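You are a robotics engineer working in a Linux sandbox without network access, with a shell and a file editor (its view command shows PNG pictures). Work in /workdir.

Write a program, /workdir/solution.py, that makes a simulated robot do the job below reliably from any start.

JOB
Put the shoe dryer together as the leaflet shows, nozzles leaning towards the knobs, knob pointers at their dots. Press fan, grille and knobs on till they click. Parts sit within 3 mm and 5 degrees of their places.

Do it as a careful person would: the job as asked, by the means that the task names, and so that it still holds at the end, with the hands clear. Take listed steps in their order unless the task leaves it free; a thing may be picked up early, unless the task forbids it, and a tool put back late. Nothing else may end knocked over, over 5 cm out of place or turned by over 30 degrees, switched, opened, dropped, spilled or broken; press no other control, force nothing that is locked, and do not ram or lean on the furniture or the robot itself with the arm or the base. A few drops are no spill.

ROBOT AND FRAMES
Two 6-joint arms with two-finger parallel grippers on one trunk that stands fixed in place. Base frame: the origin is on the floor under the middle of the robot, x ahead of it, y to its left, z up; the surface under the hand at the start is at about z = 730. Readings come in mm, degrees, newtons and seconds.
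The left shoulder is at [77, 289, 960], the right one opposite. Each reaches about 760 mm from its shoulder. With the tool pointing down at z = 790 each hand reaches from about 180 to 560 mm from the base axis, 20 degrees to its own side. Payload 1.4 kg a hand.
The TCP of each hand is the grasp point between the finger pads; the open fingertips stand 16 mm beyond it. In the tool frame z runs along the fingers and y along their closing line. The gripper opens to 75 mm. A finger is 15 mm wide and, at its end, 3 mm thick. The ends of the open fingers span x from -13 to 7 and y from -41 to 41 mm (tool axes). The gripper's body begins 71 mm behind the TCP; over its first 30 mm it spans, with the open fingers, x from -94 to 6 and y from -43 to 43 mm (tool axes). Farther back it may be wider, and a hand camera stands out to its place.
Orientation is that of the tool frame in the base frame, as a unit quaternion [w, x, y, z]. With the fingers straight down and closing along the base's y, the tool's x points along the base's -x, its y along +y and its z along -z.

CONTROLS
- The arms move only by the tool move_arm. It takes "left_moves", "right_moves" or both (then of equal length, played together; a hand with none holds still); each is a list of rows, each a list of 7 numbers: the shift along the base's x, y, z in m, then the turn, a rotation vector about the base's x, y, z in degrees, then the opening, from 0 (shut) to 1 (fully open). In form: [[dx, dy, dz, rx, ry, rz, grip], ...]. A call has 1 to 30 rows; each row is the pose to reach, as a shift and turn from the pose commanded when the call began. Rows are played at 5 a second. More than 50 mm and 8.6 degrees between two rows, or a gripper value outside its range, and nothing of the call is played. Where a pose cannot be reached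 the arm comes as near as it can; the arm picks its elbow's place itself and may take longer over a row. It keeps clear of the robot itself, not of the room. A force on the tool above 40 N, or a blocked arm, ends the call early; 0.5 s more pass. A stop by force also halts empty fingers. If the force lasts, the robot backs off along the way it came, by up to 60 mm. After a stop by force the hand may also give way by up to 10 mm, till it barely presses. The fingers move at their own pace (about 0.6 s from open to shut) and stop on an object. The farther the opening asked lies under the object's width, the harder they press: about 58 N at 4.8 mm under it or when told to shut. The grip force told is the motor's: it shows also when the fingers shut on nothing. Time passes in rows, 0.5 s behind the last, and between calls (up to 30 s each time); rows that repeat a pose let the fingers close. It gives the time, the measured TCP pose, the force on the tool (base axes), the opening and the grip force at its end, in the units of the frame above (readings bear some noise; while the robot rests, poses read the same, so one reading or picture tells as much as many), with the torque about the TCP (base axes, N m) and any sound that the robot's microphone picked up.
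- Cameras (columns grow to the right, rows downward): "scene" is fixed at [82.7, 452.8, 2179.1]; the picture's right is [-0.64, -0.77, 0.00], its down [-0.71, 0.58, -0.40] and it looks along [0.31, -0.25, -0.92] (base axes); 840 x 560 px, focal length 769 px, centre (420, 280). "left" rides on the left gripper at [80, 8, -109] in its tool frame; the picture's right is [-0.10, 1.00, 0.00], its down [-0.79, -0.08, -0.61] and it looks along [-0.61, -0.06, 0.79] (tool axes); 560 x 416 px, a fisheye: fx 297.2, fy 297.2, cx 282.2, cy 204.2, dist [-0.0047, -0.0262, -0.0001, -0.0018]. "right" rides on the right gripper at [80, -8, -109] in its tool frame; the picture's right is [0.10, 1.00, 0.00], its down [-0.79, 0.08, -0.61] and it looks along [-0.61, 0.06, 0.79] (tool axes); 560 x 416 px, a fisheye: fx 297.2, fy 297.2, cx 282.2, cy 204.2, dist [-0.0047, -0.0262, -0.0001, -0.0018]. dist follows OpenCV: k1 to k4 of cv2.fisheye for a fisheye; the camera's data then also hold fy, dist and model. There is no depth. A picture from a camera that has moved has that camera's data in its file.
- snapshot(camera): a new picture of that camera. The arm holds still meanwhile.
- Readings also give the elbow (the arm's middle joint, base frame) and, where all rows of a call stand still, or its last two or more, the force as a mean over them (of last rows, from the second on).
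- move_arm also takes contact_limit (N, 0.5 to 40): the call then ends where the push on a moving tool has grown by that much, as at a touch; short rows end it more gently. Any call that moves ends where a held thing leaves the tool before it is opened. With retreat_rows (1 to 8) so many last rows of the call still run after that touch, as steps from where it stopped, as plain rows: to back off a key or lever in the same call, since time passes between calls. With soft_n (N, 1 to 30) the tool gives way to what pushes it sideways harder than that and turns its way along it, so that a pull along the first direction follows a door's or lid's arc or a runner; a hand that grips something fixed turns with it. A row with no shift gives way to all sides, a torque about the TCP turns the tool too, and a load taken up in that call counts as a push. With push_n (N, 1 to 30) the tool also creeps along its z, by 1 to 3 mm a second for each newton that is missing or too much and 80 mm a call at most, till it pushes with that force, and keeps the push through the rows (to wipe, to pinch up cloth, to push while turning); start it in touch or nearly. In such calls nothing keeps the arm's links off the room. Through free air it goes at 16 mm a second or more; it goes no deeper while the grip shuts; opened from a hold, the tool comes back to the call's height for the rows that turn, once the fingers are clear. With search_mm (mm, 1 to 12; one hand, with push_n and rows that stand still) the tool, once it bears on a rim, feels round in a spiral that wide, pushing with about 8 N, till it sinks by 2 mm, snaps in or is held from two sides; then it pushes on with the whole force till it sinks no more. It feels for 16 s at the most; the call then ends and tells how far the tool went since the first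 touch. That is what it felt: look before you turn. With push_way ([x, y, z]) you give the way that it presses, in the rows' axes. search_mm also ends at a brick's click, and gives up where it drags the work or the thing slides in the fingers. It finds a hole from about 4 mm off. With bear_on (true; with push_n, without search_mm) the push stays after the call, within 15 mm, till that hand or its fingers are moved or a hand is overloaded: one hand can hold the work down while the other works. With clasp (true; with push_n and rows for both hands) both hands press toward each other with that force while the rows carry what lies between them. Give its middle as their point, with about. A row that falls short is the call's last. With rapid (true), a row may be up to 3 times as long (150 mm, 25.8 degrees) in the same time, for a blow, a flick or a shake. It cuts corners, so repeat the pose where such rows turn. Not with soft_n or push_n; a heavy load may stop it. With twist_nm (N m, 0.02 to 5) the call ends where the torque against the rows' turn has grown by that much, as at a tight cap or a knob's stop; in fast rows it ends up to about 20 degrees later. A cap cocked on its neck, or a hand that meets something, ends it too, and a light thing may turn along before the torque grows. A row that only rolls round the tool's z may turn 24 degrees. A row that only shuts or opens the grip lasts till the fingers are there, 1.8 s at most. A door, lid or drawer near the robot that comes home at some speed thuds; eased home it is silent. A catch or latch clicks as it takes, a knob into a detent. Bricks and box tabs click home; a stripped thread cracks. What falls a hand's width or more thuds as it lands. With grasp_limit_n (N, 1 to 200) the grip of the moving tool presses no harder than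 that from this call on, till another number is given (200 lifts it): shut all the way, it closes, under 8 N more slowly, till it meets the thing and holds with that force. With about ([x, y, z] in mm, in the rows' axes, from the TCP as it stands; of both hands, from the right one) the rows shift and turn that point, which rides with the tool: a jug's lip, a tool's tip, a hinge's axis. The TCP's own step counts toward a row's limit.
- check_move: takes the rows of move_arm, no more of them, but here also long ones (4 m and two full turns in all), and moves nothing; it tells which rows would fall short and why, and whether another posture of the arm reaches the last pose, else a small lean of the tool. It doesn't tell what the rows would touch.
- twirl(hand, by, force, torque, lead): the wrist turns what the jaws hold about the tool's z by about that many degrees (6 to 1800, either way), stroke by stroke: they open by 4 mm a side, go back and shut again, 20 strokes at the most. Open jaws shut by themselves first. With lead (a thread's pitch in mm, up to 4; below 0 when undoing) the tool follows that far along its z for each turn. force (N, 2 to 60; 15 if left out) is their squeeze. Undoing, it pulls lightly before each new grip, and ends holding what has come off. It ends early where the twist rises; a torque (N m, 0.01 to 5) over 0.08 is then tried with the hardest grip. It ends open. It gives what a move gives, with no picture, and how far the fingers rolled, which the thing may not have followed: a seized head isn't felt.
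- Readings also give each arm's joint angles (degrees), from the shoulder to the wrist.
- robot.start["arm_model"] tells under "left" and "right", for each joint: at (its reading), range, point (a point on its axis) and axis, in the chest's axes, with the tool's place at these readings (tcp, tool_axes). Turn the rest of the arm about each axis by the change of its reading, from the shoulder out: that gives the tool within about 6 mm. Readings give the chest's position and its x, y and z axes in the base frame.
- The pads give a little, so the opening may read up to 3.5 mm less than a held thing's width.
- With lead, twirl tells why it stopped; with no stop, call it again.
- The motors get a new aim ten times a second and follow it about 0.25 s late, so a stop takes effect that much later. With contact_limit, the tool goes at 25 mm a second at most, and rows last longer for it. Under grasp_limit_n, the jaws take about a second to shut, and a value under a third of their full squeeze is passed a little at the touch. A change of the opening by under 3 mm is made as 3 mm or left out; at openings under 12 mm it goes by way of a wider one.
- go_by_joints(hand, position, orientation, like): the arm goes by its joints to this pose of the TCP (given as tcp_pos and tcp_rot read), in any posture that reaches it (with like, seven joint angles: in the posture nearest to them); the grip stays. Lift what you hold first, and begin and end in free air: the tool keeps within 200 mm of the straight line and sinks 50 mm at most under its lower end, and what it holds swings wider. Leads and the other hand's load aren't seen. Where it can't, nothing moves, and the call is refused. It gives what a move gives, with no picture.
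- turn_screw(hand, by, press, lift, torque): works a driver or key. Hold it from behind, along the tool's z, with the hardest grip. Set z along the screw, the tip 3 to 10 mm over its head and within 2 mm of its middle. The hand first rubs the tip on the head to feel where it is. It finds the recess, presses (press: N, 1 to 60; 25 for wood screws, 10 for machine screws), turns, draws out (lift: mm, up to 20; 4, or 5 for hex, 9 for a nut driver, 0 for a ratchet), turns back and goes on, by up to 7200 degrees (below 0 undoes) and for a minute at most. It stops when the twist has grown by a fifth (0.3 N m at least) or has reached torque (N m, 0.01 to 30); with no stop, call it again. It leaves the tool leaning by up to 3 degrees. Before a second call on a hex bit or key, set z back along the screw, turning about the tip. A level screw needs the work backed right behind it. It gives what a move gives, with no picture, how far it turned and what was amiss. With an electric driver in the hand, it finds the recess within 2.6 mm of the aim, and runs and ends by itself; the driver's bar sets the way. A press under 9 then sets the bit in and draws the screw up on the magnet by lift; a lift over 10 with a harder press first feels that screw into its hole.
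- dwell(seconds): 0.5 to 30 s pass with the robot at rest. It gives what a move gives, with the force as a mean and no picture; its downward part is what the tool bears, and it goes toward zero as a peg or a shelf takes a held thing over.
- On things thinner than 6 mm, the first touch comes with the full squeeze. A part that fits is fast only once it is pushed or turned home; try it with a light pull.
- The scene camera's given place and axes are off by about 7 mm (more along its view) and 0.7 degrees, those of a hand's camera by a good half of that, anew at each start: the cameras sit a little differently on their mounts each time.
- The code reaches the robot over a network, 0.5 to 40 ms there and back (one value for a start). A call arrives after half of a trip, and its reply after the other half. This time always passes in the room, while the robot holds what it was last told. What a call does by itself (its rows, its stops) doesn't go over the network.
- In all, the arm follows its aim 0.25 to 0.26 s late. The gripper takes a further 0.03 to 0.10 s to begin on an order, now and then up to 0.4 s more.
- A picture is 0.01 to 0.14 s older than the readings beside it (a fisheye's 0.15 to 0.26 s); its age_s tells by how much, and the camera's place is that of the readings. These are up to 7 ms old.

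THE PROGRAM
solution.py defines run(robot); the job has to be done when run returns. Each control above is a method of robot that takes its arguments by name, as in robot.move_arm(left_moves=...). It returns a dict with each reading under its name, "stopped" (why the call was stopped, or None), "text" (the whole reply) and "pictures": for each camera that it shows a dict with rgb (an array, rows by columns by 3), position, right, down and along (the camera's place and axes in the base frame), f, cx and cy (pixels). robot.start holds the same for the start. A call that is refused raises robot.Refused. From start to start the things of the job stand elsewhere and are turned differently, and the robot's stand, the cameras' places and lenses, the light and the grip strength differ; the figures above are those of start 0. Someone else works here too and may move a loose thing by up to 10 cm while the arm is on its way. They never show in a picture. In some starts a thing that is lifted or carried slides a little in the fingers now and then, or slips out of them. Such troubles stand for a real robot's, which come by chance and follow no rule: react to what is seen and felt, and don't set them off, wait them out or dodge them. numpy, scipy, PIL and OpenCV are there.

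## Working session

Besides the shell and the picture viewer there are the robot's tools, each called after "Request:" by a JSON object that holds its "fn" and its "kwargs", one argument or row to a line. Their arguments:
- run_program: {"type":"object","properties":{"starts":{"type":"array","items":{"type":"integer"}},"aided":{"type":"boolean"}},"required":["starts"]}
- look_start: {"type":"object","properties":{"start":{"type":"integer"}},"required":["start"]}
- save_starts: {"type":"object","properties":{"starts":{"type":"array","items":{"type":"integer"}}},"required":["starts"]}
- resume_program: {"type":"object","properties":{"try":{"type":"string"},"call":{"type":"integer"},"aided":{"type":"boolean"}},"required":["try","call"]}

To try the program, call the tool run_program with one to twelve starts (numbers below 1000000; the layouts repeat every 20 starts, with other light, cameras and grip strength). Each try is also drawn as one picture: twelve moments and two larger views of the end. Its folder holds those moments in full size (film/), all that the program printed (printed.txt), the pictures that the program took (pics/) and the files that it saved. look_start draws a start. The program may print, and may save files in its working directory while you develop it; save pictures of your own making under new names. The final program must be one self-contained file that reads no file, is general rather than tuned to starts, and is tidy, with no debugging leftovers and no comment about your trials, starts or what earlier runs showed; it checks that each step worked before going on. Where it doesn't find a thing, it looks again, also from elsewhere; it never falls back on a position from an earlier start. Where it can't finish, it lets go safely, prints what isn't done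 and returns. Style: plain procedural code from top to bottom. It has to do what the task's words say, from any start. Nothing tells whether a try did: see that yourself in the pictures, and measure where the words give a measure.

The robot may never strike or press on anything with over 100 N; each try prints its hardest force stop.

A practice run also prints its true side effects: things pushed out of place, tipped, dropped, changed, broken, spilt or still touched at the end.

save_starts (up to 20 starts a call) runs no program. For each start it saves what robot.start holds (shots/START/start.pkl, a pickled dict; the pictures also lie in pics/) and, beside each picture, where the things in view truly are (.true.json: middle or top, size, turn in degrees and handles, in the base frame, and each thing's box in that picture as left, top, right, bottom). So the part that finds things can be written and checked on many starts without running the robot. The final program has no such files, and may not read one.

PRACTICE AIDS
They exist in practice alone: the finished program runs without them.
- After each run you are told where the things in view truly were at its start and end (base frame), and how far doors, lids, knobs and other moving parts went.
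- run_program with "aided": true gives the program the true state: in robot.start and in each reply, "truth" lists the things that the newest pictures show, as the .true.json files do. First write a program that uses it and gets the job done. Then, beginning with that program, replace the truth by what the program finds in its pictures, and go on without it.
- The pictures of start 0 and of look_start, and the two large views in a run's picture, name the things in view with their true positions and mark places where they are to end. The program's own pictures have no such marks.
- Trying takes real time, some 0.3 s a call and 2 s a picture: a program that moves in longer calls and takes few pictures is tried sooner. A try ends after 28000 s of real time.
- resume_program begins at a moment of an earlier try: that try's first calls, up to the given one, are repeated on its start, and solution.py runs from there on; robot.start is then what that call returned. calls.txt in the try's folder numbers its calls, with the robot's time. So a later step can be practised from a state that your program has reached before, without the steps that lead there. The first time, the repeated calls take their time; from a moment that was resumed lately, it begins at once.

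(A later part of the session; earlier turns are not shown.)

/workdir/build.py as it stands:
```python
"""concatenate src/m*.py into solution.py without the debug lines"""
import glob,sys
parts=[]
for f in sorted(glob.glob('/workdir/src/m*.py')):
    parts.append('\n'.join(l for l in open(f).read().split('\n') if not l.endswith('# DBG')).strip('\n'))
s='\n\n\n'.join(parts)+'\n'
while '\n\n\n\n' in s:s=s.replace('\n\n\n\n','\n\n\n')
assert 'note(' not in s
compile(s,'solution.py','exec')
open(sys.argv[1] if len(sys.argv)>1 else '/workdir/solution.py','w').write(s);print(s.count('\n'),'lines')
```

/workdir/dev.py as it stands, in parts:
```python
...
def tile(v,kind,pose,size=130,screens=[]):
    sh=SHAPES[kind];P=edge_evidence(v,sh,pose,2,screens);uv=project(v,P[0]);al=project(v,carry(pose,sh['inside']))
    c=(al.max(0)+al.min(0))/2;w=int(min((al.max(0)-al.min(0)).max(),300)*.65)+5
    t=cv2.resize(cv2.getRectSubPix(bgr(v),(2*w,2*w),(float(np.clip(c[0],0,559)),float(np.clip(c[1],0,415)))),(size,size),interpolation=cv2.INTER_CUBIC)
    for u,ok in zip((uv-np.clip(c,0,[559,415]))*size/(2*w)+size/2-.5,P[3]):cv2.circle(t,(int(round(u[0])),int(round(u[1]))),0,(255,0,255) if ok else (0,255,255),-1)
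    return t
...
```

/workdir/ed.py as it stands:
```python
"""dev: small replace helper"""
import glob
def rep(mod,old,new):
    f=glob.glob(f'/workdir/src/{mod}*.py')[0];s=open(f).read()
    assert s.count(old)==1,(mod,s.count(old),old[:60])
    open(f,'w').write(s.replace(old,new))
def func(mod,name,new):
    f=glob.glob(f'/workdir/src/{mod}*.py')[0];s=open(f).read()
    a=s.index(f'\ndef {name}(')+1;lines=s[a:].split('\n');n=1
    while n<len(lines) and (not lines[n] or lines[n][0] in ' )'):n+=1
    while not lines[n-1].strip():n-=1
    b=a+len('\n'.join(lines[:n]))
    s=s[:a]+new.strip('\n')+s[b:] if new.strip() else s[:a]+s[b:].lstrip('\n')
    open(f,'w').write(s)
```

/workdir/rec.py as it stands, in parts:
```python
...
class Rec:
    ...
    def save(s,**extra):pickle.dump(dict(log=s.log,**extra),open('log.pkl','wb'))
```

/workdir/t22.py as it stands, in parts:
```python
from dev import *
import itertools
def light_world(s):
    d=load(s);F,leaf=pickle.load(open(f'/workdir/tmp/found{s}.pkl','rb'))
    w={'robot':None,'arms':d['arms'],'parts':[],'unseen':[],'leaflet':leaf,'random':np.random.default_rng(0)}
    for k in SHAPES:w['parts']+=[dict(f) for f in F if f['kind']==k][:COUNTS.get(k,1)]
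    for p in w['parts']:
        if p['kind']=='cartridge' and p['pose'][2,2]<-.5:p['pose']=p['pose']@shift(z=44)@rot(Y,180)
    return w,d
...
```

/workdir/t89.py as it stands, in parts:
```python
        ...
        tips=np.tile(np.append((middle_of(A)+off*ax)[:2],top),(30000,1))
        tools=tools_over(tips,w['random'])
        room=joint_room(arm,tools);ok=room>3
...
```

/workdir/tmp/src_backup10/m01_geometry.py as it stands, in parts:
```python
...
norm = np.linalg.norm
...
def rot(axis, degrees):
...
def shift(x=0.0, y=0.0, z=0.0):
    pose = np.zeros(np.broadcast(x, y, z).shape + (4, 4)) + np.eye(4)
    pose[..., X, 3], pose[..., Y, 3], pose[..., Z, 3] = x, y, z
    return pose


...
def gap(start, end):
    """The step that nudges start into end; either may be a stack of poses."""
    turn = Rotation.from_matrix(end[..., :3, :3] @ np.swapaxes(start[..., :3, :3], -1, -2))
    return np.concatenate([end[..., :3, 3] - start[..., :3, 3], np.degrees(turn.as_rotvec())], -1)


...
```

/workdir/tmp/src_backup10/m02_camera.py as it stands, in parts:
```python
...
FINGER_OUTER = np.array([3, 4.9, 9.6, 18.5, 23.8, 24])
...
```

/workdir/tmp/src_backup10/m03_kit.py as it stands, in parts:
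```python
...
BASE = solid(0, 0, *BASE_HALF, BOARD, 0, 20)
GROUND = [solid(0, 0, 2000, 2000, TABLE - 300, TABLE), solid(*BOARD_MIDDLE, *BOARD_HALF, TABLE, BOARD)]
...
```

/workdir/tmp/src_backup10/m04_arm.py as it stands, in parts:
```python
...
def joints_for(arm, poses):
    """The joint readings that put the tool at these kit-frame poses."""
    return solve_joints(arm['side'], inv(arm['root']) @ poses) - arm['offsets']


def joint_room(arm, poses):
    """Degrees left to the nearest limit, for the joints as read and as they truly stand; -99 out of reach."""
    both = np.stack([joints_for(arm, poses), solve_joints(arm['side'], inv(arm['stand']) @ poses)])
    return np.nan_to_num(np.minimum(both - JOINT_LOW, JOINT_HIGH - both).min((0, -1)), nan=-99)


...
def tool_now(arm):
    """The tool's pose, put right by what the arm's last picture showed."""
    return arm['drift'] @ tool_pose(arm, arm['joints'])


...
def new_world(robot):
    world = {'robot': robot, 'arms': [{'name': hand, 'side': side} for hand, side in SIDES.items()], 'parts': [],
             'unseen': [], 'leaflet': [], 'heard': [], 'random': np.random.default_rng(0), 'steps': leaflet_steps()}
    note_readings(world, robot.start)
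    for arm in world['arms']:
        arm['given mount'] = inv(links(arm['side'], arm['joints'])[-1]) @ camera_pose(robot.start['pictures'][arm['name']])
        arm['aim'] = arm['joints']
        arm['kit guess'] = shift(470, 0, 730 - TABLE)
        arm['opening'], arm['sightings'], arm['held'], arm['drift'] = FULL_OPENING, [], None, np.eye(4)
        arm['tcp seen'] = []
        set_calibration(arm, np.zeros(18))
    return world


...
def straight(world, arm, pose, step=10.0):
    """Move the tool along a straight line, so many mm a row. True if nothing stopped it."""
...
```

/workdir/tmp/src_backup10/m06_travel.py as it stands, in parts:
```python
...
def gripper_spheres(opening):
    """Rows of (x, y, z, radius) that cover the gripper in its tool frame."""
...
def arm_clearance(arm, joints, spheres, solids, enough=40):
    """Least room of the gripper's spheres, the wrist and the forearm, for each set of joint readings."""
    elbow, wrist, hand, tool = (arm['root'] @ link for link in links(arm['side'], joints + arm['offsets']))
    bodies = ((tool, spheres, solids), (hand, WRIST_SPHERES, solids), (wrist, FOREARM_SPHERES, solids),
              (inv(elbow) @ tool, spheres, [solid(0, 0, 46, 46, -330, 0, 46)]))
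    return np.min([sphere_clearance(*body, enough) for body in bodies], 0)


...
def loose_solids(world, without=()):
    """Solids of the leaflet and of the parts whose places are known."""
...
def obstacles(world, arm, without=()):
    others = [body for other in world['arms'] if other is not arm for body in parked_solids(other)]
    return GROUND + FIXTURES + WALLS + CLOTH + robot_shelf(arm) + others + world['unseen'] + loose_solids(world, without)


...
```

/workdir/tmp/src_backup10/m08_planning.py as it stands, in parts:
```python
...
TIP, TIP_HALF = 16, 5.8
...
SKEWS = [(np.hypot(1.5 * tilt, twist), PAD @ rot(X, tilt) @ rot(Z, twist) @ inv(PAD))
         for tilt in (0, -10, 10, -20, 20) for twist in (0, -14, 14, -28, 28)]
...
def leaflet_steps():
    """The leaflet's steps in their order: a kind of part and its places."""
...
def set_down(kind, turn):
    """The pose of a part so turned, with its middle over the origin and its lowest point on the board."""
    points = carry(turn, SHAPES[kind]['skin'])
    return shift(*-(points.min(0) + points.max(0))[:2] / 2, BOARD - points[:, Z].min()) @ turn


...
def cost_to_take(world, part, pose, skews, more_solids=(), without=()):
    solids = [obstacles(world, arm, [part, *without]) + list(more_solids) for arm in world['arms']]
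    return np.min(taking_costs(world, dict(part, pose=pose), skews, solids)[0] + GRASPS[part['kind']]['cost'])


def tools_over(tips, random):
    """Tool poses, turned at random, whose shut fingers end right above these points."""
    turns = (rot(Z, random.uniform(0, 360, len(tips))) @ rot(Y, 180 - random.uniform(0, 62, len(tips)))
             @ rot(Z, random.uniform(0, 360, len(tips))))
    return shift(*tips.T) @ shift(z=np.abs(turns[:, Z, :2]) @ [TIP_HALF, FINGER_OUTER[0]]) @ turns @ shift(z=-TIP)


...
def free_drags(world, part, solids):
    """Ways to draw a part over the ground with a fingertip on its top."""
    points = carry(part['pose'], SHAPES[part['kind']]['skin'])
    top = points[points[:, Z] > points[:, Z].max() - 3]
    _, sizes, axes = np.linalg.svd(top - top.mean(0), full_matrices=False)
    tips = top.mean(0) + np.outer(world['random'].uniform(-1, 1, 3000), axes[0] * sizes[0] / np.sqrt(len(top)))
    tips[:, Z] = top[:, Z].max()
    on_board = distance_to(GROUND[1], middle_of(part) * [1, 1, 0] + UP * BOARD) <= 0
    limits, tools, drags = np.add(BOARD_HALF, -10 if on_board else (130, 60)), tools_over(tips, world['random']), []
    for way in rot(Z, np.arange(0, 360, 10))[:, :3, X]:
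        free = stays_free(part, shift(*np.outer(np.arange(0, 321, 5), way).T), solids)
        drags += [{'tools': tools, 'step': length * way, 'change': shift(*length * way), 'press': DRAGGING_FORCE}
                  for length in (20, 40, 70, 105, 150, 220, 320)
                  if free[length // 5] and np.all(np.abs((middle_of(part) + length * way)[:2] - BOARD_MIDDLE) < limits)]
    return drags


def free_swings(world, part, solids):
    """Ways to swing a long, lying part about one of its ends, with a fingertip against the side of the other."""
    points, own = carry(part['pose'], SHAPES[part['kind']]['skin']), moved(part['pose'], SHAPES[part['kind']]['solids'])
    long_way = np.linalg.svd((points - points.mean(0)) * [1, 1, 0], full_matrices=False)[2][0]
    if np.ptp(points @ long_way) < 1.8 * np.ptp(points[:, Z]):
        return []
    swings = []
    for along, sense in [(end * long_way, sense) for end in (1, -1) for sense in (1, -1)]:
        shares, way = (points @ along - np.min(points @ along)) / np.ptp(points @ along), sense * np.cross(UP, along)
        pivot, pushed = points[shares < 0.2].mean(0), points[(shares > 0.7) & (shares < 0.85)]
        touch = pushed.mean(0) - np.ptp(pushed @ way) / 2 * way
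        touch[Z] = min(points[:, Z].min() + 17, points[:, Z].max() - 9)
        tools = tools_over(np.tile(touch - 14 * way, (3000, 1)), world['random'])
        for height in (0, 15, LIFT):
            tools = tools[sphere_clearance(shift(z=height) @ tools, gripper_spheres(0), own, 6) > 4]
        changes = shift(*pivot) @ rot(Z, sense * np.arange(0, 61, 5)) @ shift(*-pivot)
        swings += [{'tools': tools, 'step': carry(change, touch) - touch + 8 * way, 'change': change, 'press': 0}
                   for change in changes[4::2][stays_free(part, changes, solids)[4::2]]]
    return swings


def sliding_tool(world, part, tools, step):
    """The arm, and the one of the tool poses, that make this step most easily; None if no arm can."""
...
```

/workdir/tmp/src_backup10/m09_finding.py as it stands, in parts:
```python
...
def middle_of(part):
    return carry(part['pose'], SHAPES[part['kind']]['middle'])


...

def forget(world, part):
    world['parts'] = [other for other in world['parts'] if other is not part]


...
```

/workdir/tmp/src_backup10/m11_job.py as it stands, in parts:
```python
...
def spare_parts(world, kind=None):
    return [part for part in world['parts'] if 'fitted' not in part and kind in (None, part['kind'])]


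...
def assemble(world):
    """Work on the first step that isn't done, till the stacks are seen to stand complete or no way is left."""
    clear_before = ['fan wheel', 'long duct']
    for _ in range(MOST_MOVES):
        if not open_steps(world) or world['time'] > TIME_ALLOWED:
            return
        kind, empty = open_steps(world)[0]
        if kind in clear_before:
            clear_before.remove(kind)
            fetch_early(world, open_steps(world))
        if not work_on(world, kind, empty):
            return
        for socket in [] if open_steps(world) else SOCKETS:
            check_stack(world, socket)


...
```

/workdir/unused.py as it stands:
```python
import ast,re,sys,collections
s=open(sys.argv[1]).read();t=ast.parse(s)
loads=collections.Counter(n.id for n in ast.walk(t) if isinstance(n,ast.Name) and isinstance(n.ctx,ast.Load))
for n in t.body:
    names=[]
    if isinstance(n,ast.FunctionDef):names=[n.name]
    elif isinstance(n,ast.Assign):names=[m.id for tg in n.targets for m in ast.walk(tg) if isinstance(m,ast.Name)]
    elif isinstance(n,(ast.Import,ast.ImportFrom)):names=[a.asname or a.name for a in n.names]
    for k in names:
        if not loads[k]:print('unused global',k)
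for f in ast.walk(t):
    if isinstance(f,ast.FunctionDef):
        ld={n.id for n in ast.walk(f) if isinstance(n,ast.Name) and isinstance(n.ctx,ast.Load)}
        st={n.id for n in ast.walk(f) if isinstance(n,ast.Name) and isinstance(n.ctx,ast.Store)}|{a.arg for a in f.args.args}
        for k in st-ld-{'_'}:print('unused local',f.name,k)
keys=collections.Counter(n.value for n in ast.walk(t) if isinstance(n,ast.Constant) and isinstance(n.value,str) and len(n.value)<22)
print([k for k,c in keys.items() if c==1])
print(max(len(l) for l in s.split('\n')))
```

View /workdir/tmp/v.png

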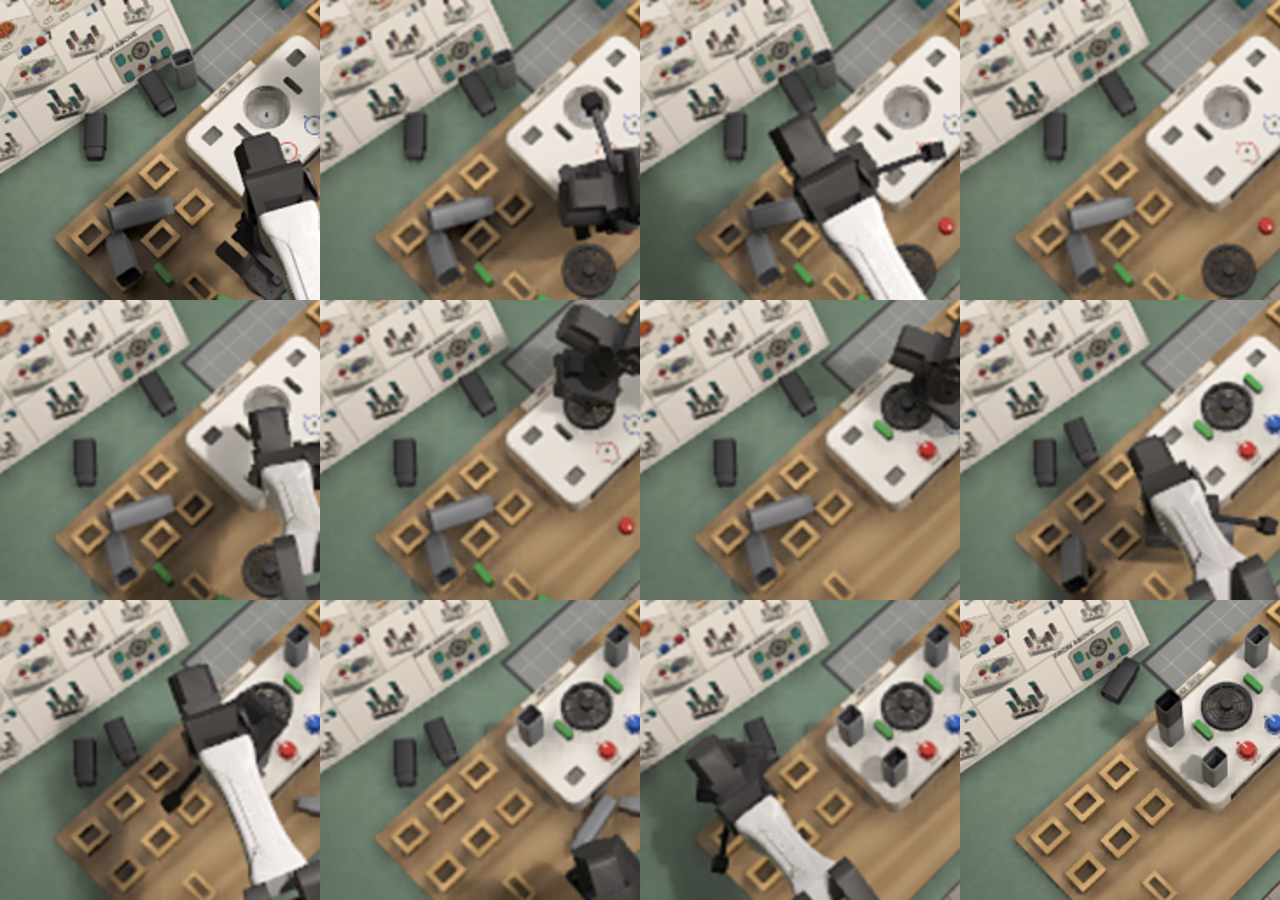

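```bash
cd /workdir && awk '$2>1870' runs/038_start132/calls.txt | awk '{printf "%s:%s:%s ", $1,$2,substr($4,1,2)}'; echo; python3 - <<'E'
from PIL import Image,ImageDraw
import glob,os
calls={int(l.split()[0]):float(l.split()[1]) for l in open('/workdir/runs/038_start132/calls.txt')}
F=sorted(glob.glob('/workdir/runs/038_start132/pics/*.png'),key=lambda f:int(os.path.basename(f).split('_')[0]))
print([os.path.basename(f) for f in F][-70:])
E
```

```text
977:1872.6:mo 978:1872.6:sn 979:1874.3:mo 980:1875.8:mo 981:1877.4:mo 982:1878.9:mo 983:1880.5:mo 984:1882.1:mo 985:1884.0:mo 986:1884.1:sn 987:1892.9:mo 988:1892.9:sn 989:1895.3:mo 990:1896.9:mo 991:1898.4:mo 992:1899.9:mo 993:1901.5:mo 994:1901.5:sn 995:1903.4:mo 996:1904.9:mo 997:1906.5:mo 998:1908.0:mo 999:1909.3:mo 1000:1910.7:mo 1001:1911.8:mo 1002:1912.9:mo 1003:1914.7:mo 1004:1914.7:sn 1005:1921.4:mo 1006:1926.8:mo 1007:1926.8:sn 1008:1930.5:mo 1009:1930.5:sn 1010:1941.8:mo 1011:1942.7:mo 1012:1948.2:mo 1013:1948.2:sn 1014:1950.0:mo 1015:1951.5:mo 1016:1952.7:mo 1017:1954.6:mo 1018:1954.7:sn 1019:1960.5:mo 1020:1962.0:mo 1021:1964.5:mo 1022:1964.5:sn 1023:1967.8:mo 1024:1967.8:sn 1025:1971.0:mo 1026:1971.1:sn 1027:1973.8:mo 1028:1973.8:sn 1029:1980.5:mo 1030:1981.6:mo 1031:1987.6:mo 1032:1987.6:sn 1033:1990.1:mo 1034:1990.1:sn 1035:1996.8:mo 1036:1997.7:mo 1037:1997.8:sn 1038:2011.8:mo 1039:2017.6:mo 1040:2017.6:sn 1041:2023.7:mo 1042:2029.3:mo 1043:2029.3:sn 1044:2033.3:mo 1045:2033.3:sn 1046:2038.5:mo 1047:2038.5:sn 1048:2041.7:mo 1049:2041.7:sn 1050:2048.3:mo 1051:2053.5:mo 1052:2053.5:sn 1053:2058.2:mo 1054:2058.3:sn 1055:2061.5:mo 1056:2061.6:sn 1057:2066.2:mo 1058:2072.8:mo 1059:2072.8:sn 1060:2080.1:mo 1061:2086.7:mo 1062:2088.9:mo 1063:2088.9:sn 1064:2090.5:mo 1065:2092.0:mo 1066:2093.5:mo 1067:2095.1:mo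 1068:2096.6:mo 1069:2098.2:mo 1070:2100.2:mo 1071:2100.2:sn 1072:2108.3:mo 1073:2108.3:sn 1074:2109.7:mo 1075:2111.3:mo 1076:2112.8:mo 1077:2114.3:mo 1078:2115.9:mo 1079:2115.9:sn 1080:2117.7:mo 1081:2119.3:mo 1082:2120.8:mo 1083:2122.3:mo 1084:2123.5:mo 1085:2124.6:mo 1086:2125.8:mo 1087:2127.1:mo 1088:2128.2:mo 1089:2129.4:mo 1090:2131.1:mo 1091:2131.1:sn 1092:2166.7:mo 1093:2172.7:mo 1094:2172.7:sn 1095:2174.5:mo 1096:2174.6:sn 1097:2180.2:mo 1098:2186.7:mo 1099:2186.7:sn 1100:2193.9:mo 1101:2199.6:mo 1102:2199.6:sn 1103:2205.5:mo 1104:2205.5:sn 1105:2241.5:mo 1106:2241.5:sn 1107:2243.3:mo 1108:2243.3:sn 1109:2245.2:mo 1110:2245.2:sn 1111:2251.5:mo 1112:2258.1:mo 1113:2258.1:sn 1114:2264.9:mo 1115:2270.5:mo 1116:2270.5:sn 1117:2302.3:mo 1118:2302.3:sn 1119:2303.9:mo 1120:2303.9:sn 1121:2306.0:mo 1122:2306.0:sn 1123:2308.6:mo 1124:2308.6:sn 1125:2314.8:mo 
['905_right.png', '908_right.png', '911_left.png', '913_left.png', '917_right.png', '919_right.png', '923_left.png', '931_left.png', '933_left.png', '940_left.png', '950_left.png', '953_right.png', '957_left.png', '962_right.png', '970_right.png', '973_right.png', '977_right.png', '984_right.png', '999_right.png', '1002_right.png', '1009_right.png', '1011_right.png', '1017_right.png', '1028_right.png', '1030_right.png', '1033_right.png', '1037_left.png', '1046_left.png', '1048_left.png', '1054_left.png', '1064_left.png', '1067_right.png', '1069_right.png', '1073_left.png', '1078_left.png', '1082_left.png', '1084_left.png', '1086_left.png', '1088_left.png', '1093_right.png', '1095_right.png', '1098_right.png', '1101_left.png', '1104_right.png', '1106_right.png', '1108_right.png', '1110_right.png', '1113_left.png', '1115_left.png', '1117_left.png', '1120_right.png', '1125_right.png', '1133_right.png', '1135_right.png',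 '1141_right.png', '1153_right.png', '1156_left.png', '1158_left.png', '1161_right.png', '1165_left.png', '1167_left.png', '1169_left.png', '1171_left.png', '1173_left.png', '1176_right.png', '1179_left.png', '1181_left.png', '1183_left.png', '1185_left.png', '1187_left.png']
```

```bash
cd /workdir && cat > t90.py <<'E'
"""montage of a run's own pictures: run first last [columns]"""
from PIL import Image,ImageDraw
import glob,os,sys
run,a,b=sys.argv[1],int(sys.argv[2]),int(sys.argv[3]);c=int(sys.argv[4]) if len(sys.argv)>4 else 5
F=sorted(glob.glob(f'/workdir/runs/{run}/pics/*.png'),key=lambda f:int(os.path.basename(f).split('_')[0]))
F=[f for f in F if a<=int(os.path.basename(f).split('_')[0])<=b]
w=1500//c;h=w*416//560
W=Image.new('RGB',(w*c,h*-(-len(F)//c)))
for k,f in enumerate(F):
    im=Image.open(f).resize((w,h));ImageDraw.Draw(im).text((4,4),os.path.basename(f),fill=(255,255,0));W.paste(im,(k%c*w,k//c*h))
W.save('/workdir/tmp/v.png')
E
python3 t90.py 038_start132 1037 1117 5
```

```text
(no output)
```

View /workdir/tmp/v.png

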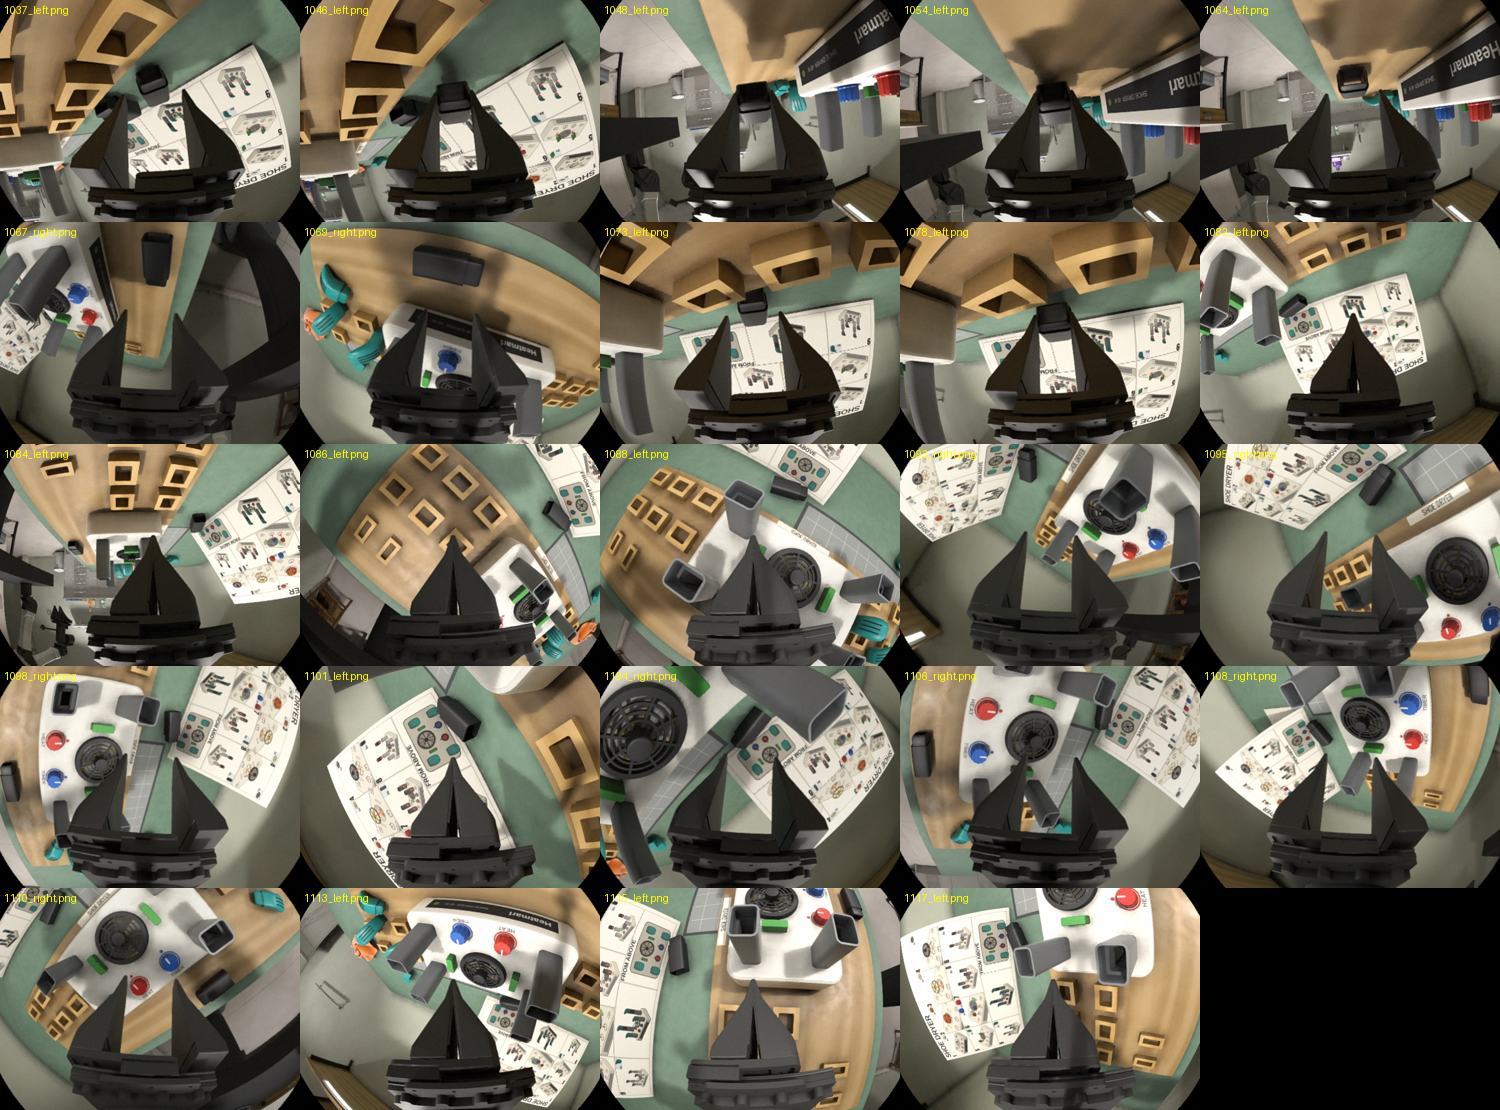

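```bash
cd /workdir && cat > tmp/e77.py <<'E'
from ed import *
func('m08','tools_over','''def tools_over(world, tips):
    """Tool poses within reach, turned at random, whose shut fingers end right above one of these points."""
    random, found = world['random'], []
    while len(found) < 15 and sum(map(len, found)) < 1000:
        first, lean, last = random.uniform(0, [360, 62, 360], (10000, 3)).T
        turns = rot(Z, first) @ rot(Y, 180 - lean) @ rot(Z, last)
        heights = np.abs(turns[:, Z, :2]) @ [TIP_HALF, FINGER_OUTER[0]]
        tools = shift(*random.choice(tips, len(turns)).T) @ shift(z=heights) @ turns @ shift(z=-TIP)
        found.append(tools[np.max([joint_room(arm, tools) for arm in world['arms']], 0) > 3])
    return np.concatenate(found)[:1500]
''')
rep('m08',"np.outer(world['random'].uniform(-1, 1, 3000), axes[0]","np.outer(np.linspace(-1, 1, 21), axes[0]")
rep('m08',"tools_over(tips, world['random']), []","tools_over(world, tips), []")
rep('m08',"tools = tools_over(np.tile(touch - 14 * way, (3000, 1)), world['random'])","tools = tools_over(world, [touch - 14 * way])")
E
PYTHONPATH=. python3 tmp/e77.py && cat > t91.py <<'E'
"""dry run from the state after a short duct fell behind the base in layout 12"""
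from dev import *
import dev
from t22 import light_world
def state(x,y,yaw,fit_one=False):
    w,d=light_world(12);w['time']=0;w['steps']=leaflet_steps();w['t0']=time.time()
    for a in w['arms']:a['held']=None
    for kind,places in w['steps'][:7]:
        for p,g in zip(spare_parts(w,kind),places):p['pose']=g['pose'];p['fitted']=True;g['part']=p
    A=min(spare_parts(w,'short duct'),key=lambda p:norm(middle_of(p)[:2]-[189,98]));B=[p for p in spare_parts(w,'short duct') if p is not A][0]
    m=middle_of(A);A['pose']=shift(x,y)@rot(Z,yaw+103)@shift(-m[0],-m[1])@A['pose']
    B['pose']=shift(-170,-60)@set_down('short duct',rot(X,90))
    N=min(spare_parts(w,'nozzle'),key=lambda p:norm(middle_of(p)[:2]-[168,-189]));N['pose']=shift(-89,-289)@set_down('nozzle',rot(Y,-69))
    return w,A,B
if __name__=='__main__':
    w,A,B=state(*map(float,sys.argv[1:4]))
    print(middle_of(A),A['pose'][:3,2])
    solids=obstacles(w,w['arms'][0],[A]);t=time.time()
    slides=free_drags(w,A,solids)+free_swings(w,A,solids)
    print(len(slides),sorted({len(s['tools']) for s in slides}),time.time()-t)
    for s in slides:
        c0=cost_to_take(w,A,s['change']@A['pose'],SKEWS[:1]);c1=cost_to_take(w,A,s['change']@A['pose'],[k for k in SKEWS if k[0]<22]) if np.isinf(c0) else c0
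        way=sliding_tool(w,A,s['tools'],s['step'])
        if np.isfinite(c1) or way is not None:
            print(' ',s['press'],s['step'].round(),round(gap(np.eye(4),s['change'])[5]),round(c0,1),round(c1,1),None if way is None else way[0]['name'])
    print(time.time()-t)
E
export OMP_NUM_THREADS=1; python3 t88.py | tail -9 & python3 t91.py 202 75 -164; wait
```

```text
right [-534.   55. -801.]
stage 0 A now inf B now inf
  4 [-24.  66.   0.] 0 inf 2.6 left
49 20.05940055847168
stage 1 A now inf B now 2.3053536054875927
  4 [-18. 103.   0.] 0 2.0 2.0 left
  4 [-26. 148.   0.] 0 1.6 1.6 None
  4 [-24.  66.   0.] 0 inf 2.6 left
53 20.998326778411865
[202.    75.   -55.63] [ 0.27 -0.96  0.01]
148 [0, 24, 914, 1156] 1.5217204093933105
66.30279040336609
```

```bash
cd /workdir && cat > t92.py <<'E'
from t91 import *
w,A,B=state(*map(float,sys.argv[1:4]))
solids=obstacles(w,w['arms'][0],[A])
D=free_drags(w,A,solids);T=D[0]['tools']
print('steps',[(s['step'][:2].round()) for s in D if norm(s['step'])>100])
for arm in w['arms']:
    solids=obstacles(w,arm,[A])
    ok=joint_room(arm,T)>3
    if not ok.any():continue
    J=joints_for(arm,T[ok]);cl=arm_clearance(arm,J,gripper_spheres(0),solids)
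    names={'base':[BASE],'leaf':w['leaflet'],'ground':GROUND,'parts':loose_solids(w,[A])[2:]}
    for k in np.argsort(-cl)[:5]:
        print(arm['name'],ok.sum(),cl[k].round(1),T[ok][k,:3,3].round(),T[ok][k,:3,2].round(2),joint_room(arm,T[ok][k]).round(),{n:float(arm_clearance(arm,J[k:k+1],gripper_spheres(0),s)[0].round(1)) for n,s in names.items()})
E
OMP_NUM_THREADS=1 python3 t92.py 202 75 -164
```

```text
steps [array([53., 91.]), array([36., 99.]), array([ 51., 141.]), array([ 18., 103.]), array([ 26., 148.]), array([ 38., 217.]), array([  0., 105.]), array([  0., 150.]), array([  0., 220.]), array([  0., 320.]), array([-18., 103.]), array([-26., 148.]), array([-38., 217.]), array([-56., 315.]), array([-36.,  99.]), array([-51., 141.]), array([-52.,  91.]), array([-53., -91.]), array([-36., -99.]), array([ -51., -141.]), array([ -18., -103.]), array([ -26., -148.]), array([ -38., -217.]), array([ -56., -315.]), array([  -0., -105.]), array([  -0., -150.]), array([  -0., -220.]), array([  -0., -320.]), array([  18., -103.]), array([  26., -148.]), array([  38., -217.]), array([ 36., -99.]), array([  51., -141.]), array([ 53., -91.])]
left 24 -2.6 [185.  93. -30.] [ 0.79 -0.38 -0.49] 4.0 {'base': 13.9, 'leaf': 36.8, 'ground': 0.6, 'parts': -2.6}
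left 24 -5.0 [185.  92. -30.] [ 0.82 -0.31 -0.48] 8.0 {'base': 7.3, 'leaf': 37.0, 'ground': 6.2, 'parts': -5.0}
left 24 -5.3 [187.  84. -29.] [ 0.83 -0.28 -0.49] 5.0 {'base': -5.3, 'leaf': 35.0, 'ground': -5.1, 'parts': 1.0}
left 24 -7.1 [187.  83. -29.] [ 0.81 -0.32 -0.49] 5.0 {'base': -2.4, 'leaf': 34.2, 'ground': -7.1, 'parts': 5.0}
left 24 -12.4 [186.  83. -31.] [ 0.86 -0.19 -0.47] 4.0 {'base': -12.4, 'leaf': 35.1, 'ground': 18.0, 'parts': -10.0}
```

```bash
cd /workdir && cat > tmp/e78.py <<'E'
from ed import *
rep('m04',"""'unseen': [], 'leaflet': [], 'heard': [], 'random': np.random.default_rng(0), 'steps': leaflet_steps()}""",
"""'unseen': [], 'leaflet': [], 'heard': [], 'random': np.random.default_rng(0), 'steps': leaflet_steps(),
             'fetch before': {'fan wheel', 'long duct'}}""")
rep('m10',"""        forget(world, part)
        straight(world, arm, shift(z=30) @ tool_now(arm))""","""        forget(world, part)
        world['fetch before'].add(part['kind'])
        straight(world, arm, shift(z=30) @ tool_now(arm))""")
rep('m11',"""    clear_before = ['fan wheel', 'long duct']
""","")
rep('m11',"""        if kind in clear_before:
            clear_before.remove(kind)
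""","""        if kind in world['fetch before']:
            world['fetch before'].remove(kind)
""")
E
PYTHONPATH=. python3 tmp/e78.py && sed -i "s/'random':np.random.default_rng(0)}/'random':np.random.default_rng(int(os.environ.get('SEED',0))),'fetch before':{'fan wheel','long duct'}}/; s/^import itertools/import itertools,os/" t22.py && export OMP_NUM_THREADS=1; (python3 t39.py 12 0 > tmp/dry_a.txt 2>&1 &) ; timeout 570 python3 t39.py 2 10 > tmp/dry_b.txt 2>&1; cat tmp/dry_a.txt tmp/dry_b.txt
```

```text
12 [549. -59.] EARLY lo:rs28/75> EARLY SLIDE4:l[-23.9 65.8] EARLY SLIDE4:l[-15.6 88.6] EARLY no:rs21> fa:r du:r gr:r ca:l/55 ca:l> ca:r he:r ti:r lo:l/105> lo:l/50 lo:r lo:l lo:l/90 sh:l/140> sh:r/60 sh:l/130> sh:r/55 no:rs15/135> no:r/58 no:rs15 no:rs14> no:r no:r/58   114
0 [499.  -9.] EARLY SLIDE4:l[-39.4 6.9] EARLY SLIDE4:r[-0.0 -220.0] EARLY lo:rs32/120> fa:r du:r gr:l ca:l ca:l he:l ti:r lo:l lo:ls30/120> lo:r/65 lo:l lo:r/55 sh:l sh:r no:r/130> no:r> no:l/55 no:r no:r/72 no:r   118
2 [399. -59.] EARLY SLIDE4:r[25.7 30.6] fa:r du:r gr:r ca:l ca:l he:r ti:l lo:l lo:l/115> lo:r/60 lo:l/120> lo:r/50 lo:l/120> lo:r/50 sh:l sh:r no:rs33/135> no:r no:r/58 no:r no:r   205
10 [449.  41.] EARLY SLIDE4:r[-105.0 0.0] fa:r> fa:r du:r gr:l ca:l ca:l he:l ti:l lo:l/85> lo:l lo:l/50 lo:l lo:l/120> lo:l/50 sh:l/120> sh:r/65 sh:r/55 no:r> no:l/55 no:r> no:r> no:r no:l/85> no:r> no:r no:r   119
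```

```bash
cd /workdir && grep -n "def look_for_missing" -A48 src/m09_finding.py; grep -n "def forget" -A12 src/m09_finding.py
```

```text
92:def look_for_missing(world, near=None):
93-    """Search for the missing parts: round a point, if one is given, on the base, and then on the whole table."""
94-    regions = [(WHOLE_TABLE, 14)] * 2
95-    if near is not None:
96-        regions.insert(0, (np.clip(near + np.array([[-170, -170, -999], [170, 170, 999]]), *WHOLE_TABLE), 7))
97-    views = []
98-    for k, (region, count) in enumerate(regions):
99-        if missing_parts(world) and k == 1:
100-            look_on_base(world)
101-        if missing_parts(world):
102-            views += views_of_area(world, region + [[50, 50, 0], [-50, -50, 0]], count, views)
103-            add_parts(world, views, region)
104-
105-
106-def find_again(world, part, views=()):
107-    """Find a part that isn't quite where it was thought to be."""
108-    if not look_closer(world, part, views):
109-        look_for_missing(world, middle_of(part))
110-
111-
112-def survey(world):
113-    """Calibrate both arms against the base, and find the leaflet and the parts. False if the base doesn't show."""
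114-    world['unseen'] = [solid(0, 0, 600, 900, TABLE, 50), solid(450, 330, 300, 330, TABLE, 330)]
115-    first, second = world['arms']
116-    for arm in world['arms']:
117-        follow(world, arm, [parking(arm)])
118-    if not find_kit(world, first):
119-        return False
120-    second['kit guess'] = inv(first['stand'])
121-    set_calibration(second, second['calibration'])
122-    if not find_kit(world, second):
123-        return False
124-    for arm in world['arms']:
125-        set_opening(world, arm, 0)
126-    views = views_of_area(world, np.array([[-190, -470], [290, 470]]), 22)
127-    for arm in world['arms']:
128-        own = ([view for view in views if view['arm'] is arm]
129-               or look_from(world, choose_views(world, [arm], np.array([[-50, 200.0 * arm['side'], BOARD]]), (260, 360), 4)))
130-        if not own:
131-            return False
132-        colour = np.median(np.vstack([board_colours(view) for view in own]), 0)
133-        arm['tint'] = colour / colour[1]
134-    for _ in range(2):
135-        for view in views:
136-            label_hues(view, view['arm']['tint'], world['leaflet'])
137-        world['leaflet'] = world['leaflet'] or find_leaflet(views, world['random'])
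138-    world['unseen'] = []
139-    add_parts(world, views, WHOLE_TABLE)
140-    look_for_missing(world)
31:def forget(world, part):
32-    world['parts'] = [other for other in world['parts'] if other is not part]
33-
34-
35-def views_of_area(world, region, count, earlier=()):
36-    x, y = np.meshgrid(*(np.linspace(low, high, int((high - low) / 40) + 2) for low, high in region.T[:2]))
37-    points = np.column_stack([x.ravel(), y.ravel(), np.full(x.size, -40)])
38-    points[distance_to(BASE, points) < 0, Z] = 10
39-    return look_from(world, choose_views(world, world['arms'], points, (260, 360), count, [view['pose'] for view in earlier]))
40-
41-
42-def views_of_part(world, part, count, earlier=()):
43-    points = carry(part['pose'], SHAPES[part['kind']]['inside'][:14])
```

```bash
cd /workdir && python3 build.py && python3 unused.py solution.py && diff tmp/built_036.py solution.py; cp solution.py tmp/built_039.py; mkdir -p tmp/src_backup11 && cp src/*.py tmp/src_backup11/; pgrep -af "t39|t8|t9"
```

```text
2531 lines
['left', 'heard: (.*)', 'ni,nij->nj', 'position', 'out of reach', '_joint angles', '_tcp_rot', '_gripper_width', 'down', 'along', 'A move was refused:', 'ij', 'Not fitted: ', '_mean force', 'f', 'fy', 'cx', 'cy', '_tcp_pos', '_ft_force', ', ', '_moves', 'constant']
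133
429c429,430
<              'unseen': [], 'leaflet': [], 'heard': [], 'random': np.random.default_rng(0), 'steps': leaflet_steps()}
---
>              'unseen': [], 'leaflet': [], 'heard': [], 'random': np.random.default_rng(0), 'steps': leaflet_steps(),
>              'fetch before': {'fan wheel', 'long duct'}}
1715,1719c1716,1725
< def tools_over(tips, random):
<     """Tool poses, turned at random, whose shut fingers end right above these points."""
<     turns = (rot(Z, random.uniform(0, 360, len(tips))) @ rot(Y, 180 - random.uniform(0, 62, len(tips)))
<              @ rot(Z, random.uniform(0, 360, len(tips))))
<     return shift(*tips.T) @ shift(z=np.abs(turns[:, Z, :2]) @ [TIP_HALF, FINGER_OUTER[0]]) @ turns @ shift(z=-TIP)
---
> def tools_over(world, tips):
>     """Tool poses within reach, turned at random, whose shut fingers end right above one of these points."""
>     random, found = world['random'], []
>     while len(found) < 15 and sum(map(len, found)) < 1000:
>         first, lean, last = random.uniform(0, [360, 62, 360], (10000, 3)).T
>         turns = rot(Z, first) @ rot(Y, 180 - lean) @ rot(Z, last)
>         heights = np.abs(turns[:, Z, :2]) @ [TIP_HALF, FINGER_OUTER[0]]
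>         tools = shift(*random.choice(tips, len(turns)).T) @ shift(z=heights) @ turns @ shift(z=-TIP)
>         found.append(tools[np.max([joint_room(arm, tools) for arm in world['arms']], 0) > 3])
>     return np.concatenate(found)[:1500]
1733c1739
<     tips = top.mean(0) + np.outer(world['random'].uniform(-1, 1, 3000), axes[0] * sizes[0] / np.sqrt(len(top)))
---
>     tips = top.mean(0) + np.outer(np.linspace(-1, 1, 21), axes[0] * sizes[0] / np.sqrt(len(top)))
1736c1742
<     limits, tools, drags = np.add(BOARD_HALF, -10 if on_board else (130, 60)), tools_over(tips, world['random']), []
---
>     limits, tools, drags = np.add(BOARD_HALF, -10 if on_board else (130, 60)), tools_over(world, tips), []
1757c1763
<         tools = tools_over(np.tile(touch - 14 * way, (3000, 1)), world['random'])
---
>         tools = tools_over(world, [touch - 14 * way])
2095a2102
>         world['fetch before'].add(part['kind'])
2504d2510
<     clear_before = ['fan wheel', 'long duct']
2509,2510c2515,2516
<         if kind in clear_before:
<             clear_before.remove(kind)
---
>         if kind in world['fetch before']:
>             world['fetch before'].remove(kind)
```

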